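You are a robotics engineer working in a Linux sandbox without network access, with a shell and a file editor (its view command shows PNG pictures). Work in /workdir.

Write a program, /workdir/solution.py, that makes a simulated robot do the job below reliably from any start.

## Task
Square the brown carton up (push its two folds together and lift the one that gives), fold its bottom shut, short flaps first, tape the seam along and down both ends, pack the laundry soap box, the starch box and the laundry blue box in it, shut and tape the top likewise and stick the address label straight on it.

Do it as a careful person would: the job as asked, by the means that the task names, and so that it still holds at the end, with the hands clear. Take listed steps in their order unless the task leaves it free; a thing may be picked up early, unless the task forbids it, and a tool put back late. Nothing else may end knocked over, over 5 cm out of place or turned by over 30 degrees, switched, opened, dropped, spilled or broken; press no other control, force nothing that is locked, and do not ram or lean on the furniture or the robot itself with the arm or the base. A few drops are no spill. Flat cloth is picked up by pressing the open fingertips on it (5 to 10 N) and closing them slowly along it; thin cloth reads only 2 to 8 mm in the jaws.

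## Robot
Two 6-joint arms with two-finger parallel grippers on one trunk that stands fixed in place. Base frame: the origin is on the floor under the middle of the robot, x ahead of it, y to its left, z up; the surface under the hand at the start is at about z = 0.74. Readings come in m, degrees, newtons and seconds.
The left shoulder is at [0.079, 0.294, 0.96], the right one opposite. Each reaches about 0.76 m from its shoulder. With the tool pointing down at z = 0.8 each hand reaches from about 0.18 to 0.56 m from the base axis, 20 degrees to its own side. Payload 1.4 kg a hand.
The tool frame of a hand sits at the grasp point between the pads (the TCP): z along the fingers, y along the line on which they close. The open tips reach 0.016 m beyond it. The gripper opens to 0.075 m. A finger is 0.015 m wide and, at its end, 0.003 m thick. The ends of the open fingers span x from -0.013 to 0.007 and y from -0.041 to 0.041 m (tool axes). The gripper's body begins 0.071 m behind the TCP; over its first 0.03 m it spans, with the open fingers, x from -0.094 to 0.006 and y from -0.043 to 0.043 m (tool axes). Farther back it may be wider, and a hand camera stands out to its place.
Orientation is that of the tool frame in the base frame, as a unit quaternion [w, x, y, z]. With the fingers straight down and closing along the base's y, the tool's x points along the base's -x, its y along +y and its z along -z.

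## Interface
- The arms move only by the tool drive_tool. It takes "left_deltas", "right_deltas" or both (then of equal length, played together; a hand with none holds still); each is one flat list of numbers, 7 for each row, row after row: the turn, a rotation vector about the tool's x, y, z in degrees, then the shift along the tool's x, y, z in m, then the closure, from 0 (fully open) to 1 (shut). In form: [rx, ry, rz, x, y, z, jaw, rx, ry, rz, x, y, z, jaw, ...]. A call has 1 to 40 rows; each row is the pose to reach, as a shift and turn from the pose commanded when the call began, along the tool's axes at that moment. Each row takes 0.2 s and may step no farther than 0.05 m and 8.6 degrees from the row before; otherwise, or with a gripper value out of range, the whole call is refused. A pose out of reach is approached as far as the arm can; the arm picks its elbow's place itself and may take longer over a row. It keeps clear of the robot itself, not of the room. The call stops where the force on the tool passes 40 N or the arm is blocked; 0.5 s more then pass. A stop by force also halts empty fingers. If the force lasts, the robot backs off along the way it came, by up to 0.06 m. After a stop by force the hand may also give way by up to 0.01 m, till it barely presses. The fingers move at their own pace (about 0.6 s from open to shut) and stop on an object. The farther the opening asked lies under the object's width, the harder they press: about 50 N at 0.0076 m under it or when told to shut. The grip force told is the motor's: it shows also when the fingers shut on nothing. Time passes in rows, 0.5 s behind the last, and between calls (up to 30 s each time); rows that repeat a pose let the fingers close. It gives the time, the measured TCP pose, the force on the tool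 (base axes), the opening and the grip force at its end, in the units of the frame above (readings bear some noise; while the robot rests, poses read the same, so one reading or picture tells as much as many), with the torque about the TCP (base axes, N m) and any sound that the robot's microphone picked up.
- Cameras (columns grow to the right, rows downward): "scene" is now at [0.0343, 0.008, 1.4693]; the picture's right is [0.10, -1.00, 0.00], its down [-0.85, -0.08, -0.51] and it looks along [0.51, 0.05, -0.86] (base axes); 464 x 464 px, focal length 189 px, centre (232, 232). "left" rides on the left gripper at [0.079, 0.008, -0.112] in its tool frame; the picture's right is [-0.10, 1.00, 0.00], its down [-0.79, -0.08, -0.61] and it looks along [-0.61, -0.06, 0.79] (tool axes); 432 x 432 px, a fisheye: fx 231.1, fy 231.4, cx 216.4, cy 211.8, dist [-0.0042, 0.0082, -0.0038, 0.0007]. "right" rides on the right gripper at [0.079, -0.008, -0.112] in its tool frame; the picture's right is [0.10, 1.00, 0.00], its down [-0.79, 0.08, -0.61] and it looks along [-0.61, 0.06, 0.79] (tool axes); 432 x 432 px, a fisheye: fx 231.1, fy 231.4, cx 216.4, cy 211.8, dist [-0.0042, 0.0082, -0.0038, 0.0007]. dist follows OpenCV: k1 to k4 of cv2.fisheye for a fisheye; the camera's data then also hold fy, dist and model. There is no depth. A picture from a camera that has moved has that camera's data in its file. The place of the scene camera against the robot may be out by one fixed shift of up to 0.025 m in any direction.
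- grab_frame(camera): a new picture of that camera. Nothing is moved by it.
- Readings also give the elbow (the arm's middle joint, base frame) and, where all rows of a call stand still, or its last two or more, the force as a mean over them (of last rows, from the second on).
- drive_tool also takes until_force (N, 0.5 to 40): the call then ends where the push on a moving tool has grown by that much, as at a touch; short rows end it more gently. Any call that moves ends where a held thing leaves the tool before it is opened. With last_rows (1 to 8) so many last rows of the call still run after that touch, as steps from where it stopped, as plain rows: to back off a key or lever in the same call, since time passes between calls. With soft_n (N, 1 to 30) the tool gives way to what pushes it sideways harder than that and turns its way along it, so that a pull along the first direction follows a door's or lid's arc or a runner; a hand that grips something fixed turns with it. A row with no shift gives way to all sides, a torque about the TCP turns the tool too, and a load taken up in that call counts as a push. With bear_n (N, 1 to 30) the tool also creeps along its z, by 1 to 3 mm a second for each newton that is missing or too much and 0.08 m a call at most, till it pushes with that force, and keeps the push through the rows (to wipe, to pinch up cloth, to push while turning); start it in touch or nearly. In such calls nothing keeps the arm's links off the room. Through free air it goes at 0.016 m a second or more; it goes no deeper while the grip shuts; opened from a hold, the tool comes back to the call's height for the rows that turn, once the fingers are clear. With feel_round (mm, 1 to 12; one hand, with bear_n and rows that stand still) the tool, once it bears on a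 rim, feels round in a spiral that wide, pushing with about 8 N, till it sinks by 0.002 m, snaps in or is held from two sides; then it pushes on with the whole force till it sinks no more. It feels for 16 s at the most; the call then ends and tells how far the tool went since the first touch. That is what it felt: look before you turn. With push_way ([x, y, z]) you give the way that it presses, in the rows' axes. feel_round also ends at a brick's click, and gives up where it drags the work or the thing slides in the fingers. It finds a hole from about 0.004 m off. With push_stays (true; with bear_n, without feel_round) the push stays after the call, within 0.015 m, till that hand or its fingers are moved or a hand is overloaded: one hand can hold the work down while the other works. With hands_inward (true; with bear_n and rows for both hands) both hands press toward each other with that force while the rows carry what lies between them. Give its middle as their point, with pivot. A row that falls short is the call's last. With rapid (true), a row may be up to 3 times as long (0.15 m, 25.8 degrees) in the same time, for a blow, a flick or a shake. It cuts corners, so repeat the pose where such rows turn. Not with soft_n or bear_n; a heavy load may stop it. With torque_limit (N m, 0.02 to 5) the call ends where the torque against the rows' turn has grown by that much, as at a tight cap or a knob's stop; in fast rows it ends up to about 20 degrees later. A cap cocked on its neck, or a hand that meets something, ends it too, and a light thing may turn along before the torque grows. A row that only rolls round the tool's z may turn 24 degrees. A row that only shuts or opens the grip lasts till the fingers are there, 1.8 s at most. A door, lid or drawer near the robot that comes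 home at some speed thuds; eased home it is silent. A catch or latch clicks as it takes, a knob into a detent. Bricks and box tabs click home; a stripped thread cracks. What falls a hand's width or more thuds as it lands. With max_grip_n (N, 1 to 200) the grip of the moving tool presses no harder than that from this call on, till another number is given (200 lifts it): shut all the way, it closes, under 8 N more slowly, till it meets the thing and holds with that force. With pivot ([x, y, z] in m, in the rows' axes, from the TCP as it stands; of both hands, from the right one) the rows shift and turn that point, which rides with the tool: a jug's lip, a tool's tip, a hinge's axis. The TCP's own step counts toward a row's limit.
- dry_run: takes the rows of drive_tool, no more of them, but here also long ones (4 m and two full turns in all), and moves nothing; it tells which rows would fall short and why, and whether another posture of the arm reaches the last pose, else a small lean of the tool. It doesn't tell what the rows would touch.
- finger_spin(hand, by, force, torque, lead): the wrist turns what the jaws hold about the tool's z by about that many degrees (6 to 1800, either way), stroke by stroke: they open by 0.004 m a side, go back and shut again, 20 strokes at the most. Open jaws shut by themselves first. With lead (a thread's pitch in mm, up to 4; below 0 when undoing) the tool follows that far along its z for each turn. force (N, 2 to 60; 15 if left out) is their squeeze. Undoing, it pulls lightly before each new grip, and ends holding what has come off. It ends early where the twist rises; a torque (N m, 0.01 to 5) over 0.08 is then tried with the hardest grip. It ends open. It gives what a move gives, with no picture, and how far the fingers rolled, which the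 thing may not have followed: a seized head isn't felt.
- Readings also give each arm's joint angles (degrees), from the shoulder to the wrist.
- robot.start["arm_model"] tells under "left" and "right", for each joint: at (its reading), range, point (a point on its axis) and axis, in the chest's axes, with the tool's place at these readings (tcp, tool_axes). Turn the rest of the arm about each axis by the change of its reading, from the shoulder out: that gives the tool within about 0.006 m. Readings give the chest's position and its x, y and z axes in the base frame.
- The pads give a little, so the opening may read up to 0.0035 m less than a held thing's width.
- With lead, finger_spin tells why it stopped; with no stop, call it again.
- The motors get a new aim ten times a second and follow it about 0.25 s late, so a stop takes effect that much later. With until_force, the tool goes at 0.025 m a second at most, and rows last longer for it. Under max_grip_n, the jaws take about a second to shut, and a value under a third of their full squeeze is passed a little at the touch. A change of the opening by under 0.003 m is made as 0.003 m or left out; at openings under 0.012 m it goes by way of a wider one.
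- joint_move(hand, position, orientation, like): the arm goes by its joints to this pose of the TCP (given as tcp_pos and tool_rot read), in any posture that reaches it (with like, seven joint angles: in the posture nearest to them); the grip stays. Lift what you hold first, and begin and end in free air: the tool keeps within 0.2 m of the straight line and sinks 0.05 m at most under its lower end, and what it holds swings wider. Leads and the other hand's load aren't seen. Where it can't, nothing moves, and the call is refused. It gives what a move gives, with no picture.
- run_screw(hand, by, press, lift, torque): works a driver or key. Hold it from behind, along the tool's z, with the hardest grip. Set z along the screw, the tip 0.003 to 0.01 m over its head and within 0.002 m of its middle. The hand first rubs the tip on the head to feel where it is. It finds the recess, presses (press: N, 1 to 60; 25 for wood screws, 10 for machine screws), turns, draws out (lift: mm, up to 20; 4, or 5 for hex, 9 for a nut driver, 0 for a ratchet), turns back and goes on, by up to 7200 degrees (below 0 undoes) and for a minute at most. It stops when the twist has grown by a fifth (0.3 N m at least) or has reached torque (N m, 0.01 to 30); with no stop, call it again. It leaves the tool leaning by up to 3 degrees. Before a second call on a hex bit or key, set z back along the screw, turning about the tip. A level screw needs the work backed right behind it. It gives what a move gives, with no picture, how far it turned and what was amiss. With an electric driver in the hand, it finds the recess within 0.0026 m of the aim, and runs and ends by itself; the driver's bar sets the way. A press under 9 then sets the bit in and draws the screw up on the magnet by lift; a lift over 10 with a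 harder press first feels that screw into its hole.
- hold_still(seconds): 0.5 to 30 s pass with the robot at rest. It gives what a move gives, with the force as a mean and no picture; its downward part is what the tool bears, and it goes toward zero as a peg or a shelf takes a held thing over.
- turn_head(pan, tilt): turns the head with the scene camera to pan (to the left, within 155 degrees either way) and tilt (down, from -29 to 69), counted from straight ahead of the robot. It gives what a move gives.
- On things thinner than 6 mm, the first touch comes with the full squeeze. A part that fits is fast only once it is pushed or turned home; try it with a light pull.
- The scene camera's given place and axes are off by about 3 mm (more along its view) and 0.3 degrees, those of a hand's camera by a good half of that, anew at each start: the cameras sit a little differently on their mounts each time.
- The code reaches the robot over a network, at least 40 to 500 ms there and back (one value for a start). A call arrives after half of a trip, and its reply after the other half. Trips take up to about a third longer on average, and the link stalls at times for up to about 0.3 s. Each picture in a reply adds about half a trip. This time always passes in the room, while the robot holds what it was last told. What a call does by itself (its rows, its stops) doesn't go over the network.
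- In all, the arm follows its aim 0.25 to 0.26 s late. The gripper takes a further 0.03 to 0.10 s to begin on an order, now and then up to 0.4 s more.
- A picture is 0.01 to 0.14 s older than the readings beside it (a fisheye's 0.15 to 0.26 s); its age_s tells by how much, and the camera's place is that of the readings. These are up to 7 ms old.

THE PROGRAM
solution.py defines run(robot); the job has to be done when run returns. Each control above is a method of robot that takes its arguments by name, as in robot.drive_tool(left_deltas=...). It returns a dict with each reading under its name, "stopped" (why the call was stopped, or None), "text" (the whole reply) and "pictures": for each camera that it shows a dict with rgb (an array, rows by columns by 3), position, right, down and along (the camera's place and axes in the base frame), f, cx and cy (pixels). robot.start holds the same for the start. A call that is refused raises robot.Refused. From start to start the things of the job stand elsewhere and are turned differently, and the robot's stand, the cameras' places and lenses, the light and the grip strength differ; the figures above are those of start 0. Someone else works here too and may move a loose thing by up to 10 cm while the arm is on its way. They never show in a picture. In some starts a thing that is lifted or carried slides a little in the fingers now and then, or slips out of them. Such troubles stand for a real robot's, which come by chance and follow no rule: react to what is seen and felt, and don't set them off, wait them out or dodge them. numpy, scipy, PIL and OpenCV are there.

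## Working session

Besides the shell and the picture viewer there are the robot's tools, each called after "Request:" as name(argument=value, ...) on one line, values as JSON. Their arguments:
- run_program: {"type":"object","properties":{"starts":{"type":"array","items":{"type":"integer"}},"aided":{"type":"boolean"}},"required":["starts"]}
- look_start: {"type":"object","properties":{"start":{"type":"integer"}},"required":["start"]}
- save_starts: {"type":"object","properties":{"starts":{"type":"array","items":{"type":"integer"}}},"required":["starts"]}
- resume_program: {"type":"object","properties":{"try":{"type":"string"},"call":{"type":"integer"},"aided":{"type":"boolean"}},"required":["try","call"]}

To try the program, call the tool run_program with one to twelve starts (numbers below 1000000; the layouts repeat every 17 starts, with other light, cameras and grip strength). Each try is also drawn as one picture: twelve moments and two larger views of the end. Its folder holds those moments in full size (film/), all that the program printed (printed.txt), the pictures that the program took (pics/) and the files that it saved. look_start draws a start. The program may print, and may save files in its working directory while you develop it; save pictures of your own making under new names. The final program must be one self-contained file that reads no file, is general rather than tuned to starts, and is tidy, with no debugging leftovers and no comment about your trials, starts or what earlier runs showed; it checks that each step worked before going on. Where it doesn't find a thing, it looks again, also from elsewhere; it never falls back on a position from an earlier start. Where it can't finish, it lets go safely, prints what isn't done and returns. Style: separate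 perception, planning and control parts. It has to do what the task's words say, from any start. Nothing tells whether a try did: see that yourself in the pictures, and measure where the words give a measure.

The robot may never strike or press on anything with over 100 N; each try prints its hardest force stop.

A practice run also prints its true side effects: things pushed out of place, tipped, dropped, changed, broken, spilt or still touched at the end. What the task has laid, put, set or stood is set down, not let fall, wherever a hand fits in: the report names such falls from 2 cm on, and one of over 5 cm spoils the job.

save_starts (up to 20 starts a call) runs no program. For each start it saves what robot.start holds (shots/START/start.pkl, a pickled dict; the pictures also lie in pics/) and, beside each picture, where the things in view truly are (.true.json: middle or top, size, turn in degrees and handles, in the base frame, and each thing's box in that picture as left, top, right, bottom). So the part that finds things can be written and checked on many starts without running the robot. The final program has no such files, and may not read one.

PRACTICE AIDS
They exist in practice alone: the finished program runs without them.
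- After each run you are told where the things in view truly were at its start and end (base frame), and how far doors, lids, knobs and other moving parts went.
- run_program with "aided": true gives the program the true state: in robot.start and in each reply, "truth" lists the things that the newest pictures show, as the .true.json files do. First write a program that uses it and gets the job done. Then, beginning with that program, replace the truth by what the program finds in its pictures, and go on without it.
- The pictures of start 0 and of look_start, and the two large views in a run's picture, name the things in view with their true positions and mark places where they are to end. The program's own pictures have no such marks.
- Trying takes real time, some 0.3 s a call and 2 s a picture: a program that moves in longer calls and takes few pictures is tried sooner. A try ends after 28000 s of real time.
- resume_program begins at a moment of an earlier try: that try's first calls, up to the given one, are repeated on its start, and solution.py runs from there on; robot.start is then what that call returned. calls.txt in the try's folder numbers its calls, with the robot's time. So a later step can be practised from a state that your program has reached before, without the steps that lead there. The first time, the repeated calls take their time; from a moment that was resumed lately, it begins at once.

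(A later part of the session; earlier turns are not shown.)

Request:
run_program(starts=[56,57,58,59,60,61,62,63,64,65,66,67], aided=false)

```text
start 56: the program ran to its end; ended at 430 s after 229 calls; force stops 0; side effects: none; picture: runs/104_start56/film.png
truly, at the start (base frame, m): brown carton middle [0.431, -0.103, 0.742], turned -56.0 degrees; laundry soap box middle [0.341, 0.11, 0.755], turned -89.0 degrees; brown carton inside top [0.396, -0.127, 0.813], turned -56.0 degrees; starch box middle [0.489, 0.152, 0.758], turned 89.0 degrees; laundry blue box middle [0.408, 0.132, 0.757], turned -81.0 degrees; address label middle [0.597, 0.08, 0.815], turned -90.0 degrees; brown carton left bottom flap middle [0.347, -0.123, 0.748], turned to 0.0 degrees (shut 90.0, open 0.0); brown carton front bottom flap middle [0.361, -0.15, 0.742], turned to 0.0 degrees (shut 90.0, open 0.0); brown carton left wall middle [0.414, -0.078, 0.748], turned to 2.0 degrees (shut 90.0, open 0.0); brown carton left top flap middle [0.481, -0.034, 0.748], turned to 0.0 degrees (shut 90.0, open 0.0); brown carton back bottom flap middle [0.438, -0.266, 0.751], turned to 0.0 degrees (shut 90.0, open 0.0); brown carton front top flap middle [0.5, -0.057, 0.742], turned to 0.0 degrees (shut 90.0, open 0.0); brown carton back wall middle [0.508, -0.22, 0.751], turned to 178.0 degrees (shut 90.0, open 0.0); brown carton back top flap middle [0.578, -0.173, 0.751], turned to 0.0 degrees (shut 90.0, open 0.0); label feeder middle [0.623, 0.08, 0.777], turned -90.0 degrees
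truly, at the end (base frame, m): brown carton middle [0.415, 0.094, 0.784], turned -92.0 degrees; laundry soap box middle [0.341, 0.11, 0.755], turned -89.0 degrees; brown carton inside top [0.373, 0.065, 0.849], turned -92.0 degrees; starch box middle [0.498, 0.238, 0.758], turned 90.0 degrees; laundry blue box middle [0.416, 0.232, 0.757], turned -90.0 degrees; address label middle [0.597, 0.08, 0.815], turned -90.0 degrees
truly, parts that move: brown carton left bottom flap turns from 90 (shut) to 0 (open) degrees: 0 at the start, 0 to 0 on the way, 0 at the end; brown carton front bottom flap turns from 90 (shut) to 0 (open) degrees: 0 at the start, 0 to 0.1 on the way, 0.1 at the end; brown carton left wall turns from 90 (shut) to 0 (open) degrees: 2 at the start, 2 to 82.3 on the way, 29.5 at the end; brown carton left top flap turns from 90 (shut) to 0 (open) degrees: 0 at the start, 0 to 1 on the way, 0.7 at the end; brown carton back bottom flap turns from 90 (shut) to 0 (open) degrees: 0 at the start, 0 to 0 on the way, 0 at the end; brown carton front top flap turns from 90 (shut) to 0 (open) degrees: 0 at the start, 0 to 1 on the way, 1 at the end; brown carton back wall turns from 90 (shut) to 0 (open) degrees: 178 at the start, 97.7 to 178 on the way, 150.5 at the end; brown carton back top flap turns from 90 (shut) to 0 (open) degrees: 0 at the start, 0 to 0 on the way, 0 at the end
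Mishap: the carton is not where it should be
Mishap: no hand can reach the left fold
Mishap: the carton is not where it should be
Mishap: the carton is not where it should be
Mishap: the carton is not where it should be
Mishap: the carton is not where it should be
Mishap: the carton is not where it should be
Mishap: the carton is not where it should be
Mishap: the carton is not where it should be
Could not stand the carton bottom up: the carton is not where it should be.
Not done: stand the carton bottom up; fold a short flap of the bottom; fold a short flap of the bottom; fold the long flaps of the bottom; tape the bottom; lay the carton over; stand the carton top up; pack the laundry soap box; pack the starch box; pack the laundry blue box; fold a short flap of the top; fold a short flap of the top; fold the long flaps of the top; tape the top; take the label; stick the label on; press the label down; put the tape gun back.

start 57: the program ran to its end; ended at 297 s after 122 calls; force stops 0; side effects: none; picture: runs/104_start57/film.png
truly, at the start (base frame, m): laundry soap box middle [0.31, -0.007, 0.755], turned -36.0 degrees; brown carton inside top [0.486, -0.144, 0.813], turned -125.0 degrees; starch box middle [0.46, 0.056, 0.758], turned -74.0 degrees; laundry blue box middle [0.33, 0.202, 0.757], turned 34.0 degrees; address label middle [0.566, 0.073, 0.815], turned -90.0 degrees; brown carton back bottom flap middle [0.372, -0.235, 0.751], turned to 0.0 degrees (shut 90.0, open 0.0); brown carton right bottom flap middle [0.358, -0.262, 0.744], turned to -0.0 degrees (shut 90.0, open 0.0); brown carton back wall middle [0.441, -0.283, 0.751], turned to 178.0 degrees (shut 90.0, open 0.0); brown carton front bottom flap middle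 [0.452, -0.12, 0.742], turned to 0.0 degrees (shut 90.0, open 0.0); brown carton left bottom flap middle [0.472, -0.098, 0.748], turned to 0.0 degrees (shut 90.0, open 0.0); brown carton left wall middle [0.538, -0.143, 0.748], turned to 2.0 degrees (shut 90.0, open 0.0); brown carton back top flap middle [0.51, -0.331, 0.751], turned to 0.0 degrees (shut 90.0, open 0.0); brown carton left top flap middle [0.603, -0.189, 0.748], turned to 0.0 degrees (shut 90.0, open 0.0)
truly, at the end (base frame, m): brown carton middle [0.52, -0.133, 0.742], turned -128.0 degrees; laundry soap box middle [0.296, 0.053, 0.755], turned -100.0 degrees; brown carton inside top [0.487, -0.107, 0.813], turned -128.0 degrees; starch box middle [0.46, 0.056, 0.758], turned -74.0 degrees; laundry blue box middle [0.33, 0.202, 0.757], turned 34.0 degrees; address label middle [0.566, 0.073, 0.815], turned -90.0 degrees; blue tape gun middle [0.444, -0.552, 0.769], turned 5.0 degrees
truly, parts that move: brown carton back bottom flap turns from 90 (shut) to 0 (open) degrees: 0 at the start, 0 to 0 on the way, 0 at the end; brown carton right bottom flap turns from 90 (shut) to 0 (open) degrees: -0 at the start, -0 to -0 on the way, -0 at the end; brown carton back wall turns from 90 (shut) to 0 (open) degrees: 178 at the start, 85.3 to 178 on the way, 122.4 at the end; brown carton front bottom flap turns from 90 (shut) to 0 (open) degrees: 0 at the start, 0 to 0.1 on the way, 0.1 at the end; brown carton left bottom flap turns from 90 (shut) to 0 (open) degrees: 0 at the start, 0 to 0 on the way, 0 at the end; brown carton left wall turns from 90 (shut) to 0 (open) degrees: 2 at the start, 2 to 94.7 on the way, 57.6 at the end; brown carton back top flap turns from 90 (shut) to 0 (open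) degrees: 0 at the start, 0 to 0 on the way, 0 at the end; brown carton left top flap turns from 90 (shut) to 0 (open) degrees: 0 at the start, 0 to 0 on the way, 0 at the end
Mishap: the carton is not where it should be
Mishap: no hand can reach the left fold
Mishap: no hand can reach the left fold
Mishap: no hand can reach the left fold
Mishap: no hand can reach the left fold
Mishap: no hand can reach the left fold
Mishap: no hand can reach the left fold
Could not square the carton up: no hand can reach the left fold.
Not done: square the carton up; stand the carton bottom up; fold a short flap of the bottom; fold a short flap of the bottom; fold the long flaps of the bottom; tape the bottom; lay the carton over; stand the carton top up; pack the laundry soap box; pack the starch box; pack the laundry blue box; fold a short flap of the top; fold a short flap of the top; fold the long flaps of the top; tape the top; take the label; stick the label on; press the label down; put the tape gun back.

start 58: the program ran to its end; ended at 1058 s after 551 calls; force stops 0; side effects: none; picture: runs/104_start58/film.png
truly, at the start (base frame, m): brown carton middle [0.397, -0.125, 0.742], turned -75.0 degrees; laundry soap box middle [0.339, 0.067, 0.755], turned 33.0 degrees; brown carton inside top [0.357, -0.136, 0.813], turned -75.0 degrees; starch box middle [0.447, 0.081, 0.758], turned 113.0 degrees; laundry blue box middle [0.377, 0.215, 0.757], turned -156.0 degrees; address label middle [0.559, 0.081, 0.815], turned -119.0 degrees; brown carton left bottom flap middle [0.312, -0.117, 0.748], turned to 0.0 degrees (shut 90.0, open 0.0); brown carton front bottom flap middle [0.316, -0.147, 0.742], turned to 0.0 degrees (shut 90.0, open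 0.0); brown carton left wall middle [0.389, -0.096, 0.748], turned to 2.0 degrees (shut 90.0, open 0.0); brown carton back bottom flap middle [0.352, -0.282, 0.751], turned to 0.0 degrees (shut 90.0, open 0.0); brown carton left top flap middle [0.467, -0.075, 0.748], turned to 0.0 degrees (shut 90.0, open 0.0); brown carton back wall middle [0.433, -0.26, 0.751], turned to 178.0 degrees (shut 90.0, open 0.0); brown carton front top flap middle [0.478, -0.103, 0.742], turned to 0.0 degrees (shut 90.0, open 0.0); label feeder middle [0.581, 0.068, 0.777], turned -119.0 degrees; brown carton back top flap middle [0.514, -0.239, 0.751], turned to 0.0 degrees (shut 90.0, open 0.0); blue tape gun middle [0.438, -0.503, 0.769], turned 5.0 degrees
truly, at the end (base frame, m): brown carton middle [0.472, -0.121, 0.79], turned -53.0 degrees; brown carton inside top [0.415, -0.164, 0.748], turned -53.0 degrees; address label middle [0.432, -0.149, 0.84], turned -144.0 degrees; blue tape gun middle [0.435, -0.508, 0.769], turned 6.0 degrees; brown carton back wall middle [0.359, -0.209, 0.79], turned to 90.8 degrees (shut 90.0, open 0.0); brown carton back top flap middle [0.388, -0.188, 0.838], turned to 90.1 degrees (shut 90.0, open 0.0)
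truly, parts that move: brown carton left bottom flap turns from 90 (shut) to 0 (open) degrees: 0 at the start, 0 to 143.1 on the way, 89.7 at the end; brown carton front bottom flap turns from 90 (shut) to 0 (open) degrees: 0 at the start, -1.5 to 90.4 on the way, 90 at the end; brown carton left wall turns from 90 (shut) to 0 (open) degrees: 2 at the start, 2 to 135 on the way, 89.2 at the end; brown carton back bottom flap turns from 90 (shut) to 0 (open) degrees: 0 at the start, -17.5 to 90.4 on the way, 90 at the end; brown carton left top flap turns from 90 (shut) to 0 (open) degrees: 0 at the start, 0 to 130.5 on the way, 90 at the end; brown carton back wall turns from 90 (shut) to 0 (open) degrees: 178 at the start, 45 to 178 on the way, 90.8 at the end; brown carton front top flap turns from 90 (shut) to 0 (open) degrees: 0 at the start, -19.7 to 90.4 on the way, 90.3 at the end; brown carton back top flap turns from 90 (shut) to 0 (open) degrees: 0 at the start, 0 to 90.3 on the way, 90.1 at the end
Mishap: the starch box is not where it should be
Mishap: a move was stopped in row 6 (right hand): the held thing left the tool; the commanded pose is now the measured one
The label covers 111% of its size on the carton and is 0.7 degrees off straight.
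The carton is packed, taped and labelled.

start 59: the program ran to its end; ended at 1113 s after 538 calls; force stops 0; side effects: none; picture: runs/104_start59/film.png
truly, at the start (base frame, m): brown carton middle [0.44, -0.169, 0.742], turned -70.0 degrees; laundry soap box middle [0.411, 0.012, 0.755], turned -26.0 degrees; brown carton inside top [0.4, -0.183, 0.813], turned -70.0 degrees; starch box middle [0.353, 0.116, 0.758], turned 15.0 degrees; laundry blue box middle [0.467, 0.197, 0.757], turned -88.0 degrees; address label middle [0.598, 0.075, 0.815], turned -120.0 degrees; brown carton left bottom flap middle [0.354, -0.168, 0.748], turned to 0.0 degrees (shut 90.0, open 0.0); brown carton front bottom flap middle [0.361, -0.197, 0.742], turned to 0.0 degrees (shut 90.0, open 0.0); brown carton left wall middle [0.43, -0.141, 0.748], turned to 2.0 degrees (shut 90.0, open 0.0); brown carton back bottom flap middle [0.409, -0.329, 0.751], turned to 0.0 degrees (shut 90.0, open 0.0); brown carton left top flap middle [0.505, -0.113, 0.748], turned to 0.0 degrees (shut 90.0, open 0.0); brown carton back wall middle [0.488, -0.3, 0.751], turned to 178.0 degrees (shut 90.0, open 0.0); brown carton front top flap middle [0.519, -0.14, 0.742], turned to 0.0 degrees (shut 90.0, open 0.0); brown carton back top flap middle [0.566, -0.272, 0.751], turned to 0.0 degrees (shut 90.0, open 0.0)
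truly, at the end (base frame, m): brown carton middle [0.479, -0.068, 0.79], turned -54.0 degrees; brown carton inside top [0.421, -0.11, 0.748], turned -54.0 degrees; address label middle [0.443, -0.097, 0.84], turned -143.0 degrees; blue tape gun middle [0.49, -0.502, 0.769], turned 5.0 degrees
truly, parts that move: brown carton left bottom flap turns from 90 (shut) to 0 (open) degrees: 0 at the start, 0 to 143.2 on the way, 89.7 at the end; brown carton front bottom flap turns from 90 (shut) to 0 (open) degrees: 0 at the start, -1.5 to 90.3 on the way, 90 at the end; brown carton left wall turns from 90 (shut) to 0 (open) degrees: 2 at the start, 2 to 135 on the way, 88.3 at the end; brown carton back bottom flap turns from 90 (shut) to 0 (open) degrees: 0 at the start, -19.8 to 90.4 on the way, 90 at the end; brown carton left top flap turns from 90 (shut) to 0 (open) degrees: 0 at the start, 0 to 130.3 on the way, 90 at the end; brown carton back wall turns from 90 (shut) to 0 (open) degrees: 178 at the start, 45 to 178 on the way, 91.7 at the end; brown carton front top flap turns from 90 (shut) to 0 (open) degrees: 0 at the start, -21.2 to 90.4 on the way, 90.3 at the end; brown carton back top flap turns from 90 (shut) to 0 (open) degrees: 0 at the start, -0.7 to 90.3 on the way, 90 at the end
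The label covers 105% of its size on the carton and is 0.7 degrees off straight.
The carton is packed, taped and labelled.

start 60: the program ran to its end; ended at 1101 s after 522 calls; force stops 0; side effects: none; picture: runs/104_start60/film.png
truly, at the start (base frame, m): brown carton middle [0.389, -0.046, 0.742], turned -104.0 degrees; laundry soap box middle [0.346, 0.198, 0.755], turned -71.0 degrees; brown carton inside top [0.348, -0.036, 0.813], turned -104.0 degrees; starch box middle [0.321, 0.378, 0.758], turned -30.0 degrees; laundry blue box middle [0.469, 0.107, 0.757], turned -3.0 degrees; address label middle [0.52, 0.223, 0.815], turned -98.0 degrees; brown carton back bottom flap middle [0.275, -0.162, 0.751], turned to 0.0 degrees (shut 90.0, open 0.0); brown carton back wall middle [0.357, -0.182, 0.751], turned to 178.0 degrees (shut 90.0, open 0.0); brown carton front bottom flap middle [0.308, -0.026, 0.742], turned to 0.0 degrees (shut 90.0, open 0.0); brown carton left bottom flap middle [0.319, 0.002, 0.748], turned to 0.0 degrees (shut 90.0, open 0.0); brown carton left wall middle [0.396, -0.017, 0.748], turned to 2.0 degrees (shut 90.0, open 0.0); brown carton back top flap middle [0.438, -0.201, 0.751], turned to 0.0 degrees (shut 90.0, open 0.0); brown carton front top flap middle [0.471, -0.065, 0.742], turned to 0.0 degrees (shut 90.0, open 0.0); brown carton left top flap middle [0.474, -0.035, 0.748], turned to 0.0 degrees (shut 90.0, open 0.0); label feeder middle [0.546, 0.219, 0.777], turned -98.0 degrees; blue tape gun middle [0.389, -0.403, 0.769], turned 5.0 degrees
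truly, at the end (base frame, m): brown carton middle [0.349, -0.192, 0.79], turned 128.0 degrees; brown carton inside top [0.406, -0.148, 0.748], turned 128.0 degrees; address label middle [0.389, -0.164, 0.84], turned -145.0 degrees; blue tape gun middle [0.399, -0.406, 0.769], turned 6.0 degrees
truly, parts that move: brown carton back bottom flap turns from 90 (shut) to 0 (open) degrees: 0 at the start, -28.8 to 90.4 on the way, 90 at the end; brown carton back wall turns from 90 (shut) to 0 (open) degrees: 178 at the start, 45 to 178 on the way, 90.8 at the end; brown carton front bottom flap turns from 90 (shut) to 0 (open) degrees: 0 at the start, -0.2 to 90.3 on the way, 90 at the end; brown carton left bottom flap turns from 90 (shut) to 0 (open) degrees: 0 at the start, 0 to 143.1 on the way, 89.7 at the end; brown carton left wall turns from 90 (shut) to 0 (open) degrees: 2 at the start, 2 to 135 on the way, 89.2 at the end; brown carton back top flap turns from 90 (shut) to 0 (open) degrees: 0 at the start, -20.7 to 90.4 on the way, 90.2 at the end; brown carton front top flap turns from 90 (shut) to 0 (open) degrees: 0 at the start, 0 to 90.4 on the way, 90.2 at the end; brown carton left top flap turns from 90 (shut) to 0 (open) degrees: 0 at the start, 0 to 127.9 on the way, 89.9 at the end
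The label covers 103% of its size on the carton and is 2.7 degrees off straight.
The carton is packed, taped and labelled.

start 61: the program ran to its end; ended at 1263 s after 562 calls; force stops 0; side effects: none; picture: runs/104_start61/film.png
truly, at the start (base frame, m): brown carton middle [0.333, 0.02, 0.742], turned -66.0 degrees; laundry soap box middle [0.253, 0.214, 0.755], turned -147.0 degrees; brown carton inside top [0.294, 0.003, 0.813], turned -66.0 degrees; starch box middle [0.361, 0.224, 0.758], turned -14.0 degrees; laundry blue box middle [0.283, 0.36, 0.757], turned -176.0 degrees; address label middle [0.483, 0.223, 0.815], turned -53.0 degrees; brown carton left bottom flap middle [0.247, 0.015, 0.748], turned to 0.0 degrees (shut 90.0, open 0.0); brown carton left wall middle [0.32, 0.047, 0.748], turned to 2.0 degrees (shut 90.0, open 0.0); brown carton front bottom flap middle [0.256, -0.015, 0.742], turned to 0.0 degrees (shut 90.0, open 0.0); brown carton left top flap middle [0.393, 0.08, 0.748], turned to 0.0 degrees (shut 90.0, open 0.0); brown carton front top flap middle [0.409, 0.055, 0.742], turned to 0.0 degrees (shut 90.0, open 0.0); brown carton back bottom flap middle [0.314, -0.142, 0.751], turned to 0.0 degrees (shut 90.0, open 0.0); brown carton back wall middle [0.39, -0.107, 0.751], turned to 178.0 degrees (shut 90.0, open 0.0); brown carton back top flap middle [0.467, -0.073, 0.751], turned to 0.0 degrees (shut 90.0, open 0.0); label feeder middle [0.504, 0.239, 0.777], turned -53.0 degrees
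truly, at the end (base frame, m): brown carton middle [0.461, -0.114, 0.79], turned -55.0 degrees; brown carton inside top [0.402, -0.155, 0.748], turned -55.0 degrees; address label middle [0.421, -0.144, 0.84], turned -146.0 degrees; blue tape gun middle [0.388, -0.408, 0.769], turned 4.0 degrees; brown carton back wall middle [0.347, -0.202, 0.79], turned to 92.8 degrees (shut 90.0, open 0.0)
truly, parts that move: brown carton left bottom flap turns from 90 (shut) to 0 (open) degrees: 0 at the start, 0 to 141.2 on the way, 89.7 at the end; brown carton left wall turns from 90 (shut) to 0 (open) degrees: 2 at the start, 2 to 135 on the way, 87.2 at the end; brown carton front bottom flap turns from 90 (shut) to 0 (open) degrees: 0 at the start, -1.5 to 90.4 on the way, 90 at the end; brown carton left top flap turns from 90 (shut) to 0 (open) degrees: 0 at the start, 0 to 127.9 on the way, 89.9 at the end; brown carton front top flap turns from 90 (shut) to 0 (open) degrees: 0 at the start, -21 to 90.3 on the way, 90.3 at the end; brown carton back bottom flap turns from 90 (shut) to 0 (open) degrees: 0 at the start, -36.4 to 90.3 on the way, 90 at the end; brown carton back wall turns from 90 (shut) to 0 (open) degrees: 178 at the start, 45 to 178 on the way, 92.8 at the end; brown carton back top flap turns from 90 (shut) to 0 (open) degrees: 0 at the start, -0.5 to 90.4 on the way, 90.1 at the end
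Mishap: the carton is not where it should be
The label covers 105% of its size on the carton and is 0.6 degrees off straight.
The carton is packed, taped and labelled.

start 62: the program ran to its end; ended at 891 s after 514 calls; force stops 0; side effects: none; picture: runs/104_start62/film.png
truly, at the start (base frame, m): laundry soap box middle [0.473, 0.226, 0.755], turned 20.0 degrees; brown carton inside top [0.497, -0.076, 0.813], turned -130.0 degrees; starch box middle [0.391, 0.1, 0.758], turned 167.0 degrees; laundry blue box middle [0.365, 0.196, 0.757], turned -122.0 degrees; address label middle [0.636, 0.173, 0.815], turned -95.0 degrees; brown carton back bottom flap middle [0.375, -0.156, 0.751], turned to 0.0 degrees (shut 90.0, open 0.0); brown carton right bottom flap middle [0.358, -0.181, 0.744], turned to -0.0 degrees (shut 90.0, open 0.0); brown carton back wall middle [0.439, -0.21, 0.751], turned to 178.0 degrees (shut 90.0, open 0.0); brown carton front bottom flap middle [0.465, -0.049, 0.742], turned to 0.0 degrees (shut 90.0, open 0.0); brown carton left bottom flap middle [0.487, -0.028, 0.748], turned to 0.0 degrees (shut 90.0, open 0.0); brown carton left wall middle [0.548, -0.08, 0.748], turned to 2.0 degrees (shut 90.0, open 0.0); brown carton back top flap middle [0.503, -0.264, 0.751], turned to 0.0 degrees (shut 90.0, open 0.0); brown carton left top flap middle [0.609, -0.131, 0.748], turned to 0.0 degrees (shut 90.0, open 0.0)
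truly, at the end (base frame, m): brown carton middle [0.425, -0.226, 0.79], turned 127.0 degrees; brown carton inside top [0.482, -0.182, 0.748], turned 127.0 degrees; address label middle [0.463, -0.201, 0.84], turned -143.0 degrees
truly, parts that move: brown carton back bottom flap turns from 90 (shut) to 0 (open) degrees: 0 at the start, -17 to 90.3 on the way, 90 at the end; brown carton right bottom flap turns from 90 (shut) to 0 (open) degrees: -0 at the start, -1.5 to 146.4 on the way, 89.7 at the end; brown carton back wall turns from 90 (shut) to 0 (open) degrees: 178 at the start, 45 to 178 on the way, 91.9 at the end; brown carton front bottom flap turns from 90 (shut) to 0 (open) degrees: 0 at the start, -1.3 to 90.4 on the way, 90 at the end; brown carton left bottom flap turns from 90 (shut) to 0 (open) degrees: 0 at the start, 0 to 143.5 on the way, 89.7 at the end; brown carton left wall turns from 90 (shut) to 0 (open) degrees: 2 at the start, 2 to 135 on the way, 88.1 at the end; brown carton back top flap turns from 90 (shut) to 0 (open) degrees: 0 at the start, -12.6 to 90.3 on the way, 90.2 at the end; brown carton left top flap turns from 90 (shut) to 0 (open) degrees: 0 at the start, 0 to 130 on the way, 89.9 at the end
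The label covers 103% of its size on the carton and is 0.0 degrees off straight.
The carton is packed, taped and labelled.

start 63: the program ran to its end; ended at 434 s after 205 calls; force stops 0; side effects: none; picture: runs/104_start63/film.png
truly, at the start (base frame, m): brown carton middle [0.47, -0.18, 0.742], turned -90.0 degrees; laundry soap box middle [0.326, 0.03, 0.755], turned -90.0 degrees; brown carton inside top [0.428, -0.18, 0.813], turned -90.0 degrees; starch box middle [0.353, 0.202, 0.758], turned 81.0 degrees; laundry blue box middle [0.465, 0.214, 0.757], turned -158.0 degrees; address label middle [0.58, 0.06, 0.815], turned -90.0 degrees; brown carton left bottom flap middle [0.39, -0.15, 0.748], turned to 0.0 degrees (shut 90.0, open 0.0); brown carton front bottom flap middle [0.386, -0.18, 0.742], turned to 0.0 degrees (shut 90.0, open 0.0); brown carton left wall middle [0.47, -0.15, 0.748], turned to 2.0 degrees (shut 90.0, open 0.0); brown carton back bottom flap middle [0.386, -0.32, 0.751], turned to 0.0 degrees (shut 90.0, open 0.0); brown carton left top flap middle [0.55, -0.15, 0.748], turned to 0.0 degrees (shut 90.0, open 0.0); brown carton back wall middle [0.47, -0.32, 0.751], turned to 178.0 degrees (shut 90.0, open 0.0); brown carton front top flap middle [0.554, -0.18, 0.742], turned to 0.0 degrees (shut 90.0, open 0.0); brown carton back top flap middle [0.554, -0.32, 0.751], turned to 0.0 degrees (shut 90.0, open 0.0); label feeder middle [0.606, 0.06, 0.777], turned -90.0 degrees
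truly, at the end (base frame, m): brown carton middle [0.362, -0.171, 0.859], turned -56.0 degrees; laundry soap box middle [0.438, 0.107, 0.755], turned 20.0 degrees; brown carton inside top [0.421, -0.131, 0.901], turned -56.0 degrees; starch box middle [0.353, 0.202, 0.758], turned 81.0 degrees; laundry blue box middle [0.465, 0.214, 0.757], turned -158.0 degrees; address label middle [0.58, 0.06, 0.815], turned -90.0 degrees
truly, parts that move: brown carton left bottom flap turns from 90 (shut) to 0 (open) degrees: 0 at the start, 0 to 142.9 on the way, 87.6 at the end; brown carton front bottom flap turns from 90 (shut) to 0 (open) degrees: 0 at the start, -1.5 to 90.3 on the way, 51.8 at the end; brown carton left wall turns from 90 (shut) to 0 (open) degrees: 2 at the start, 2 to 135 on the way, 89 at the end; brown carton back bottom flap turns from 90 (shut) to 0 (open) degrees: 0 at the start, -16.2 to 90.4 on the way, 52.8 at the end; brown carton left top flap turns from 90 (shut) to 0 (open) degrees: 0 at the start, 0 to 0 on the way, -0 at the end; brown carton back wall turns from 90 (shut) to 0 (open) degrees: 178 at the start, 45 to 178 on the way, 91 at the end; brown carton front top flap turns from 90 (shut) to 0 (open) degrees: 0 at the start, -0.9 to 1.8 on the way, -0.3 at the end; brown carton back top flap turns from 90 (shut) to 0 (open) degrees: 0 at the start, 0 to 3 on the way, 2 at the end
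Mishap: a move was stopped in row 18 (right hand): the held thing left the tool; the commanded pose is now the measured one
Mishap: no hand can move the tape gun
Mishap: no hand can move the tape gun
Mishap: no hand can move the tape gun
Mishap: no hand can move the tape gun
Mishap: no hand can move the tape gun
Mishap: no hand can move the tape gun
Could not tape the bottom: no hand can move the tape gun.
Mishap: no hand can move the tape gun
Mishap: no hand can move the tape gun
Mishap: no hand can move the tape gun
Mishap: no hand can move the tape gun
Mishap: no hand can move the tape gun
Mishap: no hand can move the tape gun
Mishap: no hand can move the tape gun
While clearing up: no hand can move the tape gun
Not done: tape the bottom; lay the carton over; stand the carton top up; pack the laundry soap box; pack the starch box; pack the laundry blue box; fold a short flap of the top; fold a short flap of the top; fold the long flaps of the top; tape the top; take the label; stick the label on; press the label down; put the tape gun back.

start 64: the program ran to its end; ended at 1076 s after 544 calls; force stops 0; side effects: none; picture: runs/104_start64/film.png
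truly, at the start (base frame, m): brown carton middle [0.493, -0.137, 0.742], turned -77.0 degrees; laundry soap box middle [0.449, 0.066, 0.755], turned 2.0 degrees; brown carton inside top [0.452, -0.147, 0.813], turned -77.0 degrees; starch box middle [0.368, 0.193, 0.758], turned 167.0 degrees; laundry blue box middle [0.5, 0.289, 0.757], turned -77.0 degrees; address label middle [0.566, 0.174, 0.815], turned -89.0 degrees; brown carton left bottom flap middle [0.408, -0.126, 0.748], turned to 0.0 degrees (shut 90.0, open 0.0); brown carton front bottom flap middle [0.411, -0.156, 0.742], turned to 0.0 degrees (shut 90.0, open 0.0); brown carton left wall middle [0.486, -0.108, 0.748], turned to 2.0 degrees (shut 90.0, open 0.0); brown carton back bottom flap middle [0.444, -0.292, 0.751], turned to 0.0 degrees (shut 90.0, open 0.0); brown carton left top flap middle [0.564, -0.089, 0.748], turned to 0.0 degrees (shut 90.0, open 0.0); brown carton front top flap middle [0.574, -0.117, 0.742], turned to 0.0 degrees (shut 90.0, open 0.0); brown carton back wall middle [0.525, -0.273, 0.751], turned to 178.0 degrees (shut 90.0, open 0.0); brown carton back top flap middle [0.607, -0.254, 0.751], turned to 0.0 degrees (shut 90.0, open 0.0); label feeder middle [0.592, 0.174, 0.777], turned -89.0 degrees
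truly, at the end (base frame, m): brown carton middle [0.476, -0.116, 0.79], turned -54.0 degrees; brown carton inside top [0.418, -0.158, 0.748], turned -54.0 degrees; address label middle [0.435, -0.142, 0.84], turned -145.0 degrees
truly, parts that move: brown carton left bottom flap turns from 90 (shut) to 0 (open) degrees: 0 at the start, 0 to 139.9 on the way, 89.7 at the end; brown carton front bottom flap turns from 90 (shut) to 0 (open) degrees: 0 at the start, -1.5 to 90.4 on the way, 90 at the end; brown carton left wall turns from 90 (shut) to 0 (open) degrees: 2 at the start, 2 to 135 on the way, 87.8 at the end; brown carton back bottom flap turns from 90 (shut) to 0 (open) degrees: 0 at the start, -18.5 to 90.3 on the way, 90 at the end; brown carton left top flap turns from 90 (shut) to 0 (open) degrees: 0 at the start, 0 to 126.9 on the way, 90 at the end; brown carton front top flap turns from 90 (shut) to 0 (open) degrees: 0 at the start, -18.8 to 90.3 on the way, 90.3 at the end; brown carton back wall turns from 90 (shut) to 0 (open) degrees: 178 at the start, 45 to 178 on the way, 92.2 at the end; brown carton back top flap turns from 90 (shut) to 0 (open) degrees: 0 at the start, -0.3 to 90.4 on the way, 90.1 at the end
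Mishap: the laundry soap box is not where it should be
The label covers 103% of its size on the carton and is 1.6 degrees off straight.
The carton is packed, taped and labelled.

start 65: the program ran to its end; ended at 1133 s after 526 calls; force stops 0; side effects: none; picture: runs/104_start65/film.png
truly, at the start (base frame, m): brown carton middle [0.337, -0.164, 0.742], turned -75.0 degrees; laundry soap box middle [0.468, 0.249, 0.755], turned -4.0 degrees; brown carton inside top [0.296, -0.175, 0.813], turned -75.0 degrees; starch box middle [0.333, 0.058, 0.758], turned 55.0 degrees; laundry blue box middle [0.322, 0.25, 0.757], turned -122.0 degrees; address label middle [0.505, 0.065, 0.815], turned -85.0 degrees; brown carton left wall middle [0.329, -0.135, 0.748], turned to 2.0 degrees (shut 90.0, open 0.0); brown carton back wall middle [0.373, -0.299, 0.751], turned to 178.0 degrees (shut 90.0, open 0.0); brown carton front bottom flap middle [0.256, -0.186, 0.742], turned to 0.0 degrees (shut 90.0, open 0.0); brown carton left bottom flap middle [0.252, -0.156, 0.748], turned to 0.0 degrees (shut 90.0, open 0.0); brown carton left top flap middle [0.406, -0.114, 0.748], turned to 0.0 degrees (shut 90.0, open 0.0); brown carton front top flap middle [0.418, -0.142, 0.742], turned to 0.0 degrees (shut 90.0, open 0.0); brown carton back bottom flap middle [0.292, -0.321, 0.751], turned to 0.0 degrees (shut 90.0, open 0.0); brown carton back top flap middle [0.454, -0.278, 0.751], turned to 0.0 degrees (shut 90.0, open 0.0); label feeder middle [0.531, 0.067, 0.777], turned -85.0 degrees; blue tape gun middle [0.438, -0.503, 0.769], turned 5.0 degrees
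truly, at the end (base frame, m): brown carton middle [0.505, -0.103, 0.79], turned -53.0 degrees; brown carton inside top [0.448, -0.147, 0.748], turned -53.0 degrees; address label middle [0.47, -0.132, 0.84], turned -143.0 degrees; blue tape gun middle [0.441, -0.504, 0.769], turned 7.0 degrees
truly, parts that move: brown carton left wall turns from 90 (shut) to 0 (open) degrees: 2 at the start, 2 to 135 on the way, 87.2 at the end; brown carton back wall turns from 90 (shut) to 0 (open) degrees: 178 at the start, 45 to 178 on the way, 92.8 at the end; brown carton front bottom flap turns from 90 (shut) to 0 (open) degrees: 0 at the start, -1.5 to 90.4 on the way, 90 at the end; brown carton left bottom flap turns from 90 (shut) to 0 (open) degrees: 0 at the start, 0 to 139.3 on the way, 89.7 at the end; brown carton left top flap turns from 90 (shut) to 0 (open) degrees: 0 at the start, 0 to 130.5 on the way, 90 at the end; brown carton front top flap turns from 90 (shut) to 0 (open) degrees: 0 at the start, -18.4 to 90.3 on the way, 90.3 at the end; brown carton back bottom flap turns from 90 (shut) to 0 (open) degrees: 0 at the start, -19 to 90.4 on the way, 90 at the end; brown carton back top flap turns from 90 (shut) to 0 (open) degrees: 0 at the start, 0 to 90.4 on the way, 90.1 at the end
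The label covers 105% of its size on the carton and is 0.0 degrees off straight.
The carton is packed, taped and labelled.

start 66: the program ran to its end; ended at 996 s after 579 calls; force stops 0; side effects: none; picture: runs/104_start66/film.png
truly, at the start (base frame, m): laundry soap box middle [0.426, -0.081, 0.755], turned 23.0 degrees; brown carton inside top [0.489, -0.224, 0.813], turned -125.0 degrees; starch box middle [0.534, 0.229, 0.758], turned 71.0 degrees; laundry blue box middle [0.406, 0.125, 0.757], turned -14.0 degrees; address label middle [0.58, 0.085, 0.815], turned -99.0 degrees; brown carton back bottom flap middle [0.375, -0.316, 0.751], turned to 0.0 degrees (shut 90.0, open 0.0); brown carton front bottom flap middle [0.454, -0.201, 0.742], turned to 0.0 degrees (shut 90.0, open 0.0); brown carton right bottom flap middle [0.361, -0.343, 0.744], turned to -0.0 degrees (shut 90.0, open 0.0); brown carton left bottom flap middle [0.475, -0.178, 0.748], turned to 0.0 degrees (shut 90.0, open 0.0); brown carton back wall middle [0.444, -0.363, 0.751], turned to 178.0 degrees (shut 90.0, open 0.0); brown carton left wall middle [0.54, -0.223, 0.748], turned to 2.0 degrees (shut 90.0, open 0.0); brown carton back top flap middle [0.513, -0.411, 0.751], turned to 0.0 degrees (shut 90.0, open 0.0); brown carton left top flap middle [0.606, -0.269, 0.748], turned to 0.0 degrees (shut 90.0, open 0.0)
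truly, at the end (base frame, m): brown carton middle [0.405, -0.183, 0.79], turned 128.0 degrees; brown carton inside top [0.461, -0.139, 0.748], turned 128.0 degrees; address label middle [0.442, -0.153, 0.841], turned -142.0 degrees
truly, parts that move: brown carton back bottom flap turns from 90 (shut) to 0 (open) degrees: 0 at the start, -18.7 to 90.4 on the way, 90 at the end; brown carton front bottom flap turns from 90 (shut) to 0 (open) degrees: 0 at the start, -1.5 to 90.4 on the way, 90 at the end; brown carton right bottom flap turns from 90 (shut) to 0 (open) degrees: -0 at the start, -1.5 to 144 on the way, 89.7 at the end; brown carton left bottom flap turns from 90 (shut) to 0 (open) degrees: 0 at the start, 0 to 144.8 on the way, 89.7 at the end; brown carton back wall turns from 90 (shut) to 0 (open) degrees: 178 at the start, 45 to 178 on the way, 92.8 at the end; brown carton left wall turns from 90 (shut) to 0 (open) degrees: 2 at the start, 2 to 135 on the way, 87.2 at the end; brown carton back top flap turns from 90 (shut) to 0 (open) degrees: 0 at the start, -16.5 to 90.4 on the way, 90.2 at the end; brown carton left top flap turns from 90 (shut) to 0 (open) degrees: 0 at the start, 0 to 129 on the way, 89.9 at the end
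The label covers 105% of its size on the carton and is 0.6 degrees off straight.
The carton is packed, taped and labelled.

start 67: the program ran to its end; ended at 552 s after 220 calls; force stops 0; side effects: none; picture: runs/104_start67/film.png
truly, at the start (base frame, m): brown carton middle [0.504, -0.197, 0.742], turned -83.0 degrees; laundry soap box middle [0.443, 0.046, 0.755], turned 3.0 degrees; brown carton inside top [0.462, -0.202, 0.813], turned -83.0 degrees; starch box middle [0.579, -0.018, 0.758], turned 142.0 degrees; laundry blue box middle [0.678, 0.075, 0.757], turned 169.0 degrees; address label middle [0.7, -0.056, 0.815], turned -102.0 degrees; brown carton back bottom flap middle [0.438, -0.346, 0.751], turned to 0.0 degrees (shut 90.0, open 0.0); brown carton front bottom flap middle [0.421, -0.208, 0.742], turned to 0.0 degrees (shut 90.0, open 0.0); brown carton left bottom flap middle [0.421, -0.177, 0.748], turned to 0.0 degrees (shut 90.0, open 0.0); brown carton back wall middle [0.522, -0.336, 0.751], turned to 178.0 degrees (shut 90.0, open 0.0); brown carton left wall middle [0.5, -0.167, 0.748], turned to 2.0 degrees (shut 90.0, open 0.0); brown carton back top flap middle [0.605, -0.325, 0.751], turned to 0.0 degrees (shut 90.0, open 0.0); brown carton left top flap middle [0.58, -0.157, 0.748], turned to 0.0 degrees (shut 90.0, open 0.0); brown carton front top flap middle [0.587, -0.187, 0.742], turned to 0.0 degrees (shut 90.0, open 0.0)
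truly, at the end (base frame, m): brown carton middle [0.436, 0.017, 0.742], turned -101.0 degrees; laundry soap box middle [0.475, 0.14, 0.755], turned -11.0 degrees; brown carton inside top [0.395, 0.025, 0.813], turned -101.0 degrees; starch box middle [0.607, 0.011, 0.758], turned 107.0 degrees; laundry blue box middle [0.678, 0.075, 0.757], turned 169.0 degrees; address label middle [0.7, -0.056, 0.815], turned -102.0 degrees
truly, parts that move: brown carton back bottom flap turns from 90 (shut) to 0 (open) degrees: 0 at the start, 0 to 0 on the way, 0 at the end; brown carton front bottom flap turns from 90 (shut) to 0 (open) degrees: 0 at the start, 0 to 0.1 on the way, 0.1 at the end; brown carton left bottom flap turns from 90 (shut) to 0 (open) degrees: 0 at the start, 0 to 3.7 on the way, 1.4 at the end; brown carton back wall turns from 90 (shut) to 0 (open) degrees: 178 at the start, 65.5 to 178 on the way, 115.3 at the end; brown carton left wall turns from 90 (shut) to 0 (open) degrees: 2 at the start, 2 to 114.5 on the way, 64.7 at the end; brown carton back top flap turns from 90 (shut) to 0 (open) degrees: 0 at the start, 0 to 0 on the way, 0 at the end; brown carton left top flap turns from 90 (shut) to 0 (open) degrees: 0 at the start, 0 to 0.8 on the way, 0.7 at the end; brown carton front top flap turns from 90 (shut) to 0 (open) degrees: 0 at the start, 0 to 0.5 on the way, 0.5 at the end
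Mishap: the carton is not where it should be
Mishap: the carton is not where it should be
Mishap: the carton is not square
Mishap: the carton is not where it should be
Mishap: the carton is not where it should be
Mishap: the carton is not where it should be
Mishap: the carton is not where it should be
Could not square the carton up: the carton is not where it should be.
Not done: square the carton up; stand the carton bottom up; fold a short flap of the bottom; fold a short flap of the bottom; fold the long flaps of the bottom; tape the bottom; lay the carton over; stand the carton top up; pack the laundry soap box; pack the starch box; pack the laundry blue box; fold a short flap of the top; fold a short flap of the top; fold the long flaps of the top; tape the top; take the label; stick the label on; press the label down; put the tape gun back.
```

```bash
cd /workdir; sed -n 1254,1348p solution.py; sed -n 2120,2128p solution.py; sed -n 2417,2535p solution.py
```

```text
OVERBEND = 137   # the carton is pushed so far past square that it springs back to square


def plan_squaring(scene):
    """A corner of a fingertip on each fold of the flat carton; as it opens, the carton is moved to where there is room.

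    Returns each hand's choice, whose plan gives the pose and the fold's place for an angle, and the carton's shift.
    """
    carton, start = scene.carton, max(scene.carton.square, FLAT)

    def finger(arm, along, shift, fore, lean, turn, high_lean):
        def axes(outward, turn):
            return rot(Y, turn) @ rot(Z, -arm.side * outward) @ rot(X, -fore) @ frame(-Y, -Z)

        def foremost(R):
            corners = TIP_CORNERS @ R.T
            index = np.argmin(arm.side * corners[:, 0])
            return TIP_CORNERS[index], corners[index, 1] - corners[:, 1].min()

        def at(angle, out=0.0, up=0.0):
            moved, R = carton.pose * Pose(shift * ramp(angle, max(30, start), 88)), axes(np.interp(angle, (12, 75), (lean, high_lean)), turn)
            corner, height = foremost(R)
            fold = vec(LENGTH / 2, height - CARD, along) if arm.side > 0 else vec(-LENGTH / 2 - WIDTH * cos(angle), WIDTH * sin(angle), along)
            point = moved(fold + vec(arm.side * out, up - WIDTH / 2, 0))
            return tool_at(point, moved.R @ R, corner), point

        if max(foremost(axes(lean, turn + error))[1] for error in (-7, 7)) > 0.0055:
            return None, ()
        hand = carried((carton.pose * Pose(shift)).inv() * at(90)[0], SHUT_HAND)
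        if opened.gap(hand[-CAMERA:]) < 0.01 or (arm.side > 0 and opened.gap(hand[TIPS:]) < -0.003):
            return None, ()
        keys = ((start, 0.012), (start, 0.012, 0.04), (max(start, 45),), (90,), (90, 0.03, 0.03) if arm.side > 0 else (OVERBEND,))
        return at, (at(*key)[0] for key in keys)

    def place_cost(shift):
        shape, pose = Carton(), carton.pose * Pose(shift)
        shape.values[SQUARE] = OVERBEND
        crowded = lack(others.gap(cover(shape.blocks(pose))), 0.025)
        remote = lack(pose(-0.12 * Z)[0] - 0.22, 0.1) + lack(pose.p[1] + 0.38, 0.14)
        return 25 * crowded + 15 * norm(shift) + 12 * remote + 25 * (table_margin(scene, pose.p[None]) < 0.04)

    others, table = Room.of(scene, None, (carton, scene.table)), Room([scene.table])
    opened = Room(scene.imagine(Pose(), {}).carton.blocks())
    shifts = [vec(-slide, 0, ahead) for slide in np.arange(0, 0.14, 0.03) for ahead in np.arange(-0.03, 0.13, 0.03)]
    shifts = sorted(((place_cost(shift), shift) for shift in shifts), key=lambda item: item[0])
    best = (2 * NO_CHOICE.cost, NO_CHOICE, NO_CHOICE)
    for (cost_a, shift), (cost_b, along) in product(shifts[:10], around(0, 0.03, 1, 1.5)):
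        cost, choices = cost_a + cost_b, []
        for arm in scene.arms:
            if cost < best[0]:
                choices.append(choose(arm, partial(finger, arm, along, shift), others, table, best=NO_CHOICE._replace(cost=best[0] - cost),
                                      fore=ranked(0.7, 15, 0, 30, 45) + [(2, -15)], turn=ranked(0.0, 0, 15, -15) + [(1.5, 30), (1.5, -30)],
                                      lean=ranked(1.0, 38, 30, 46) + [(5.0, 22)],
                                      high_lean=ranked(1.0, 35, 45, 55, 65) if arm.side > 0 else ranked(1.0, 35, 25, 45)))
                cost += choices[-1].cost
        if cost < best[0] and all(choice.plan for choice in choices):
            best = (cost, *choices, shift)
    return need(best[1], "reach the left fold"), need(best[2], "reach the right fold"), best[3]


def squaring_cost(scene):
    try:
        return max(choice.cost for choice in plan_squaring(scene)[:2])
    except Failed:
        return POOR_CHOICE.cost


def plan_dragging(scene, thing, point, shifts):
    """A fingertip on a point of a thing slides it by one of the ranked shifts. The plan is the hand's two poses."""
    def build(shift, azimuth, tilt):
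        pose = tip_on(point, pointing(azimuth, tilt))
        return (pose, pose.shifted(shift)), (pose, pose.shifted(0.04 * Z), pose.shifted(shift))

    best = POOR_CHOICE
    for arm in scene.arms:
        best = choose(arm, build, Room.of(scene, arm, (thing, scene.table, *scene.arms)), best=best, shift=shifts,
                      azimuth=around(yaw_of(point - arm.mount), 20, 4, 0.3), tilt=ranked(0.5, 15, 25, 35))
    return best


def plan_flat_dragging(scene):
    """Slides the flat carton to where its folds are easier to get at."""
    carton, others, shifts = scene.carton, Room.of(scene, None, (scene.carton, scene.table)), []
    for shift in product(np.arange(-0.09, 0.04, 0.03), np.arange(-0.12, 0.07, 0.03), (0.0,)):
        goal = carton.pose.shifted(shift)
        behind_folds = carried(goal, np.array([(x, -0.03, 0, 0) for x in (LENGTH / 2 + 0.05, -LENGTH / 2 - WIDTH - 0.05)]))
        overhang = lack(table_margin(scene, cover(carton.blocks(goal))[:, :3]) + 0.06, 0.04)
        shifts.append((swept_cost(scene, [goal]) + 25 * lack(others.gap(behind_folds), 0.08) + 25 * overhang + 30 * norm(shift), vec(*shift)))
    shifts = [(cost + squaring_cost(scene.imagine(carton.pose.shifted(shift), {}, carton.square)), shift)
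              for cost, shift in sorted(shifts, key=lambda item: item[0])[:6]]
    return need(plan_dragging(scene, carton, carton.middle() + CARD * Z, shifts), "slide the flat carton")


# ============================================================================

HEAD_POSES = ((-10, 50), (-40, 52), (25, 52), (-10, 66))
SQUARE_ENOUGH = 70   # from here on the folded flaps pull it square
FOLD_FORCE = ((2.5, 7), (3.5, 11), (5, 15), (7, 18), (10, 18), (15, 16), (21, 12.5), (30, 9), (45, 8.5))   # the carton's angle and the push
TACTICS = ((1.0, 0.0015, 0), (1.15, 0.001, 2), (1.25, 0.004, 2))   # the share of that push, the right fingertip's rise and the left one's press
BOX_GRIP, LOOSENING = 25, (36, 27, 20, 14, 10)
TRIES = 7

    def square(self):
        scene, hands, carton = self.scene, self.hands, self.scene.carton
        left, right = scene.arms
        if carton.square > SQUARE_ENOUGH:
            return
        if carton.square < 10 and squaring_cost(scene) > 8:
            self.drag(carton, plan_flat_dragging(scene))
        *choices, shift = plan_squaring(scene)
        at, ground = {choice.arm: choice.plan for choice in choices}, dict.fromkeys(scene.arms, 0.0)
        start = FLAT if carton.square < 10 else carton.square

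        def stop(arm, angle, force, up=0.0, down=0.0):
            """The left finger stays low till the carton gives; the right one closes the gap to it."""
            low = at[left](angle, 0.002, ground[left] + np.interp(angle, (15, 28, 75, 90), (0.0005, 0.009, 0.009, 0.003)))
            high = at[right](angle, -0.006, ground[right] + up)
            way = unit(low[1] - high[1])
            if arm is left:
                return Stop(low[0], loads=[(-min(force, 18) * way * (1, 1, 0) - (force / 4 + down) * (angle < 12) * Z, low[1])])
            return Stop(high[0], loads=[(force * way - down * (angle > 90) * Z, high[1])])

        def push(*stages):
            """Returns how far apart the fingertips then are."""
            hands.follow({arm: [stop(arm, *stage) for stage in stages] for arm in scene.arms}, speed=0.06, spin=15)
            return norm(left.pose(TIP) - right.pose(TIP))

        def open_up():
            """Pushes the folds of the flat carton together till it gives; if the right finger slides over its fold, it goes lower next time."""
            sink = 0.0
            for effort, rise, down in TACTICS:
                hands.follow({arm: [at[arm](FLAT, 0.012, 0.012)[0]] for arm in scene.arms})
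                for arm in scene.arms:
                    self.sight(carton, arm, 0.003)
                ground.update(self.feel_table({arm: at[arm](FLAT, 0.012)[0] for arm in scene.arms}, carton.pose.p[2] - carton.height))
                up = rise - sink
                hands.settle({left: at[left](FLAT, 0.004, ground[left] + 0.003)[0], right: at[right](FLAT, 0.006, ground[right] + up)[0]}, 0.0012)
                span = push((FLAT, 0, up, down), (FLAT, 4, up, down))
                stages = [(angle, effort * force, up, down) for angle, force in FOLD_FORCE]
                if span - push(*stages[:3]) < 0.015 and span - push(*stages[3:5]) < 0.03 and span - push(*stages[5:]) > 0.012:
                    return
                sink += 0.003 * (span - norm(left.pose(TIP) - right.pose(TIP)) > 0.04)
                push((20, 5, up), (FLAT, 5, up + 0.004), (FLAT, 0, up + 0.004))
                hands.follow({arm: [at[arm](FLAT, 0.008, 0.012)[0]] for arm in scene.arms})
            raise Failed("the carton doesn't open")

        def bend(angle, down):
            return stop(right, angle, max(0, 3 - abs(angle - 92) / 10), 0, down)

        for arm in scene.arms:
            hands.travel(arm, at[arm](start, 0.015, 0.045)[0], 0)
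            self.sight(carton, arm, 0.012)
        if start > FLAT:
            hands.settle({arm: at[arm](start, 0.015, 0.009 * (arm is left))[0] for arm in scene.arms}, 0.002)
            push((start, 0), (start, 5), *((angle, 1.1 * force) for angle, force in FOLD_FORCE if angle > start))
        else:
            open_up()
        push(*((angle, force) for angle, force in ((45, 8.5), (60, 8.5), (75, 8), (85, 6), (90, 5)) if angle > start))
        hands.move(right, bend(92, 8), speed=0.05, spin=12)
        hands.move(left, at[left](90, 0.02, 0.01)[0], at[left](90, 0.04, 0.04)[0])
        bends = [bend(angle, np.interp(angle, (100, 140), (8, 4))) for angle in np.linspace(100, OVERBEND, 6)]
        returns = [bend(angle, 2) for angle in np.linspace(OVERBEND - 10, 95, 5)]
        returns += [at[right](88, -0.002)[0], at[right](80, 0.04, 0.03)[0]]
        scene.put(carton, carton.pose * Pose(shift + 0.005 * X), 0.008)
        scene.expect(SQUARE, 92, 4)
        self.park(left)
        hands.move(right, *bends, speed=0.07, spin=12)
        hands.move(right, *returns, speed=0.07, spin=12)
        scene.expect(SQUARE, 80, 7)
        self.sight(carton, None, 0.01)
        if carton.square < SQUARE_ENOUGH:
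            raise Failed("the carton is not square")

    def stand_up(self, end):
        """Stands the lying carton up at the place of work, with that end up."""
        scene, hands, carton = self.scene, self.hands, self.scene.carton
        if carton.upper_end() == end:
            return
        self.lay_over()
        if carton.upper_end():
            raise Failed("the carton stands on the wrong end")
        self.square()
        choice = plan_work_place(scene, end, plan_turn)
        arm, turn, wall = choice.arm, choice.plan, upper_wall(carton)
        self.park(*(other for other in scene.arms if other is not arm))
        hands.travel(arm, turn.entry(FLAP + 0.025)[0], FULL_OPENING)
        self.sight(carton, arm, 0.012)
        hands.settle({arm: turn.entry(FLAP + 0.02)[0]}, 0.003)
        hands.move(arm, turn.entry()[0])
        hands.move(arm, Stop(turn.entry()[1], 0.02), speed=0.04)
        self.pinch_flap(arm)
        self.work_pose = turn.goal
        hands.move(arm, *turn.poses[:-1], turn.poses[-1].shifted(0.012 * Z), speed=0.1)
        hands.touch(arm, turn.poses[-1].shifted(-0.005 * Z))
        scene.put(carton, turn.goal, 0.012)
        scene.expect(carton.slot(end, wall), -5, 6)
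        scene.expect(SQUARE, carton.square, 8 if end == BOTTOM else 0.5)
        hands.grip(arm, 0.03)
        hands.move(arm, turn.poses[-1].backed(0.03).shifted(0.045 * Z), speed=0.12)
        self.park(arm)
        self.sight(carton)

    def centre(self, end, leeway=(0.035, 12)):
        """Brings the carton back to the place of work if it has strayed or fallen from there."""
        scene, hands, carton = self.scene, self.hands, self.scene.carton
        self.stand_up(end)
        goal = self.work_pose = min((self.work_pose.turned(rot(Z, flip)) for flip in (0, 180)), key=lambda pose: pose.gap(carton.pose)[1])
        if np.all(np.less(goal.gap(carton.pose), leeway)):
            return
        choice = plan_sliding(scene, end, goal)
        arm, at = choice.arm, choice.plan
        self.park(*(other for other in scene.arms if other is not arm))
        self.take_flap(arm, lambda: at(0))
        way = [at(share) for share in np.linspace(0, 1, 6)]
        hands.move(arm, *(pose.shifted(0.004 * Z) for pose in way), way[-1], speed=0.06, spin=20)
        hands.grip(arm, 0.02)
        hands.move(arm, way[-1].backed(0.05), speed=0.12)
        scene.put(carton, goal, 0.01)
        self.sight(carton, arm)

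    def fold_short(self, end, wall):
```

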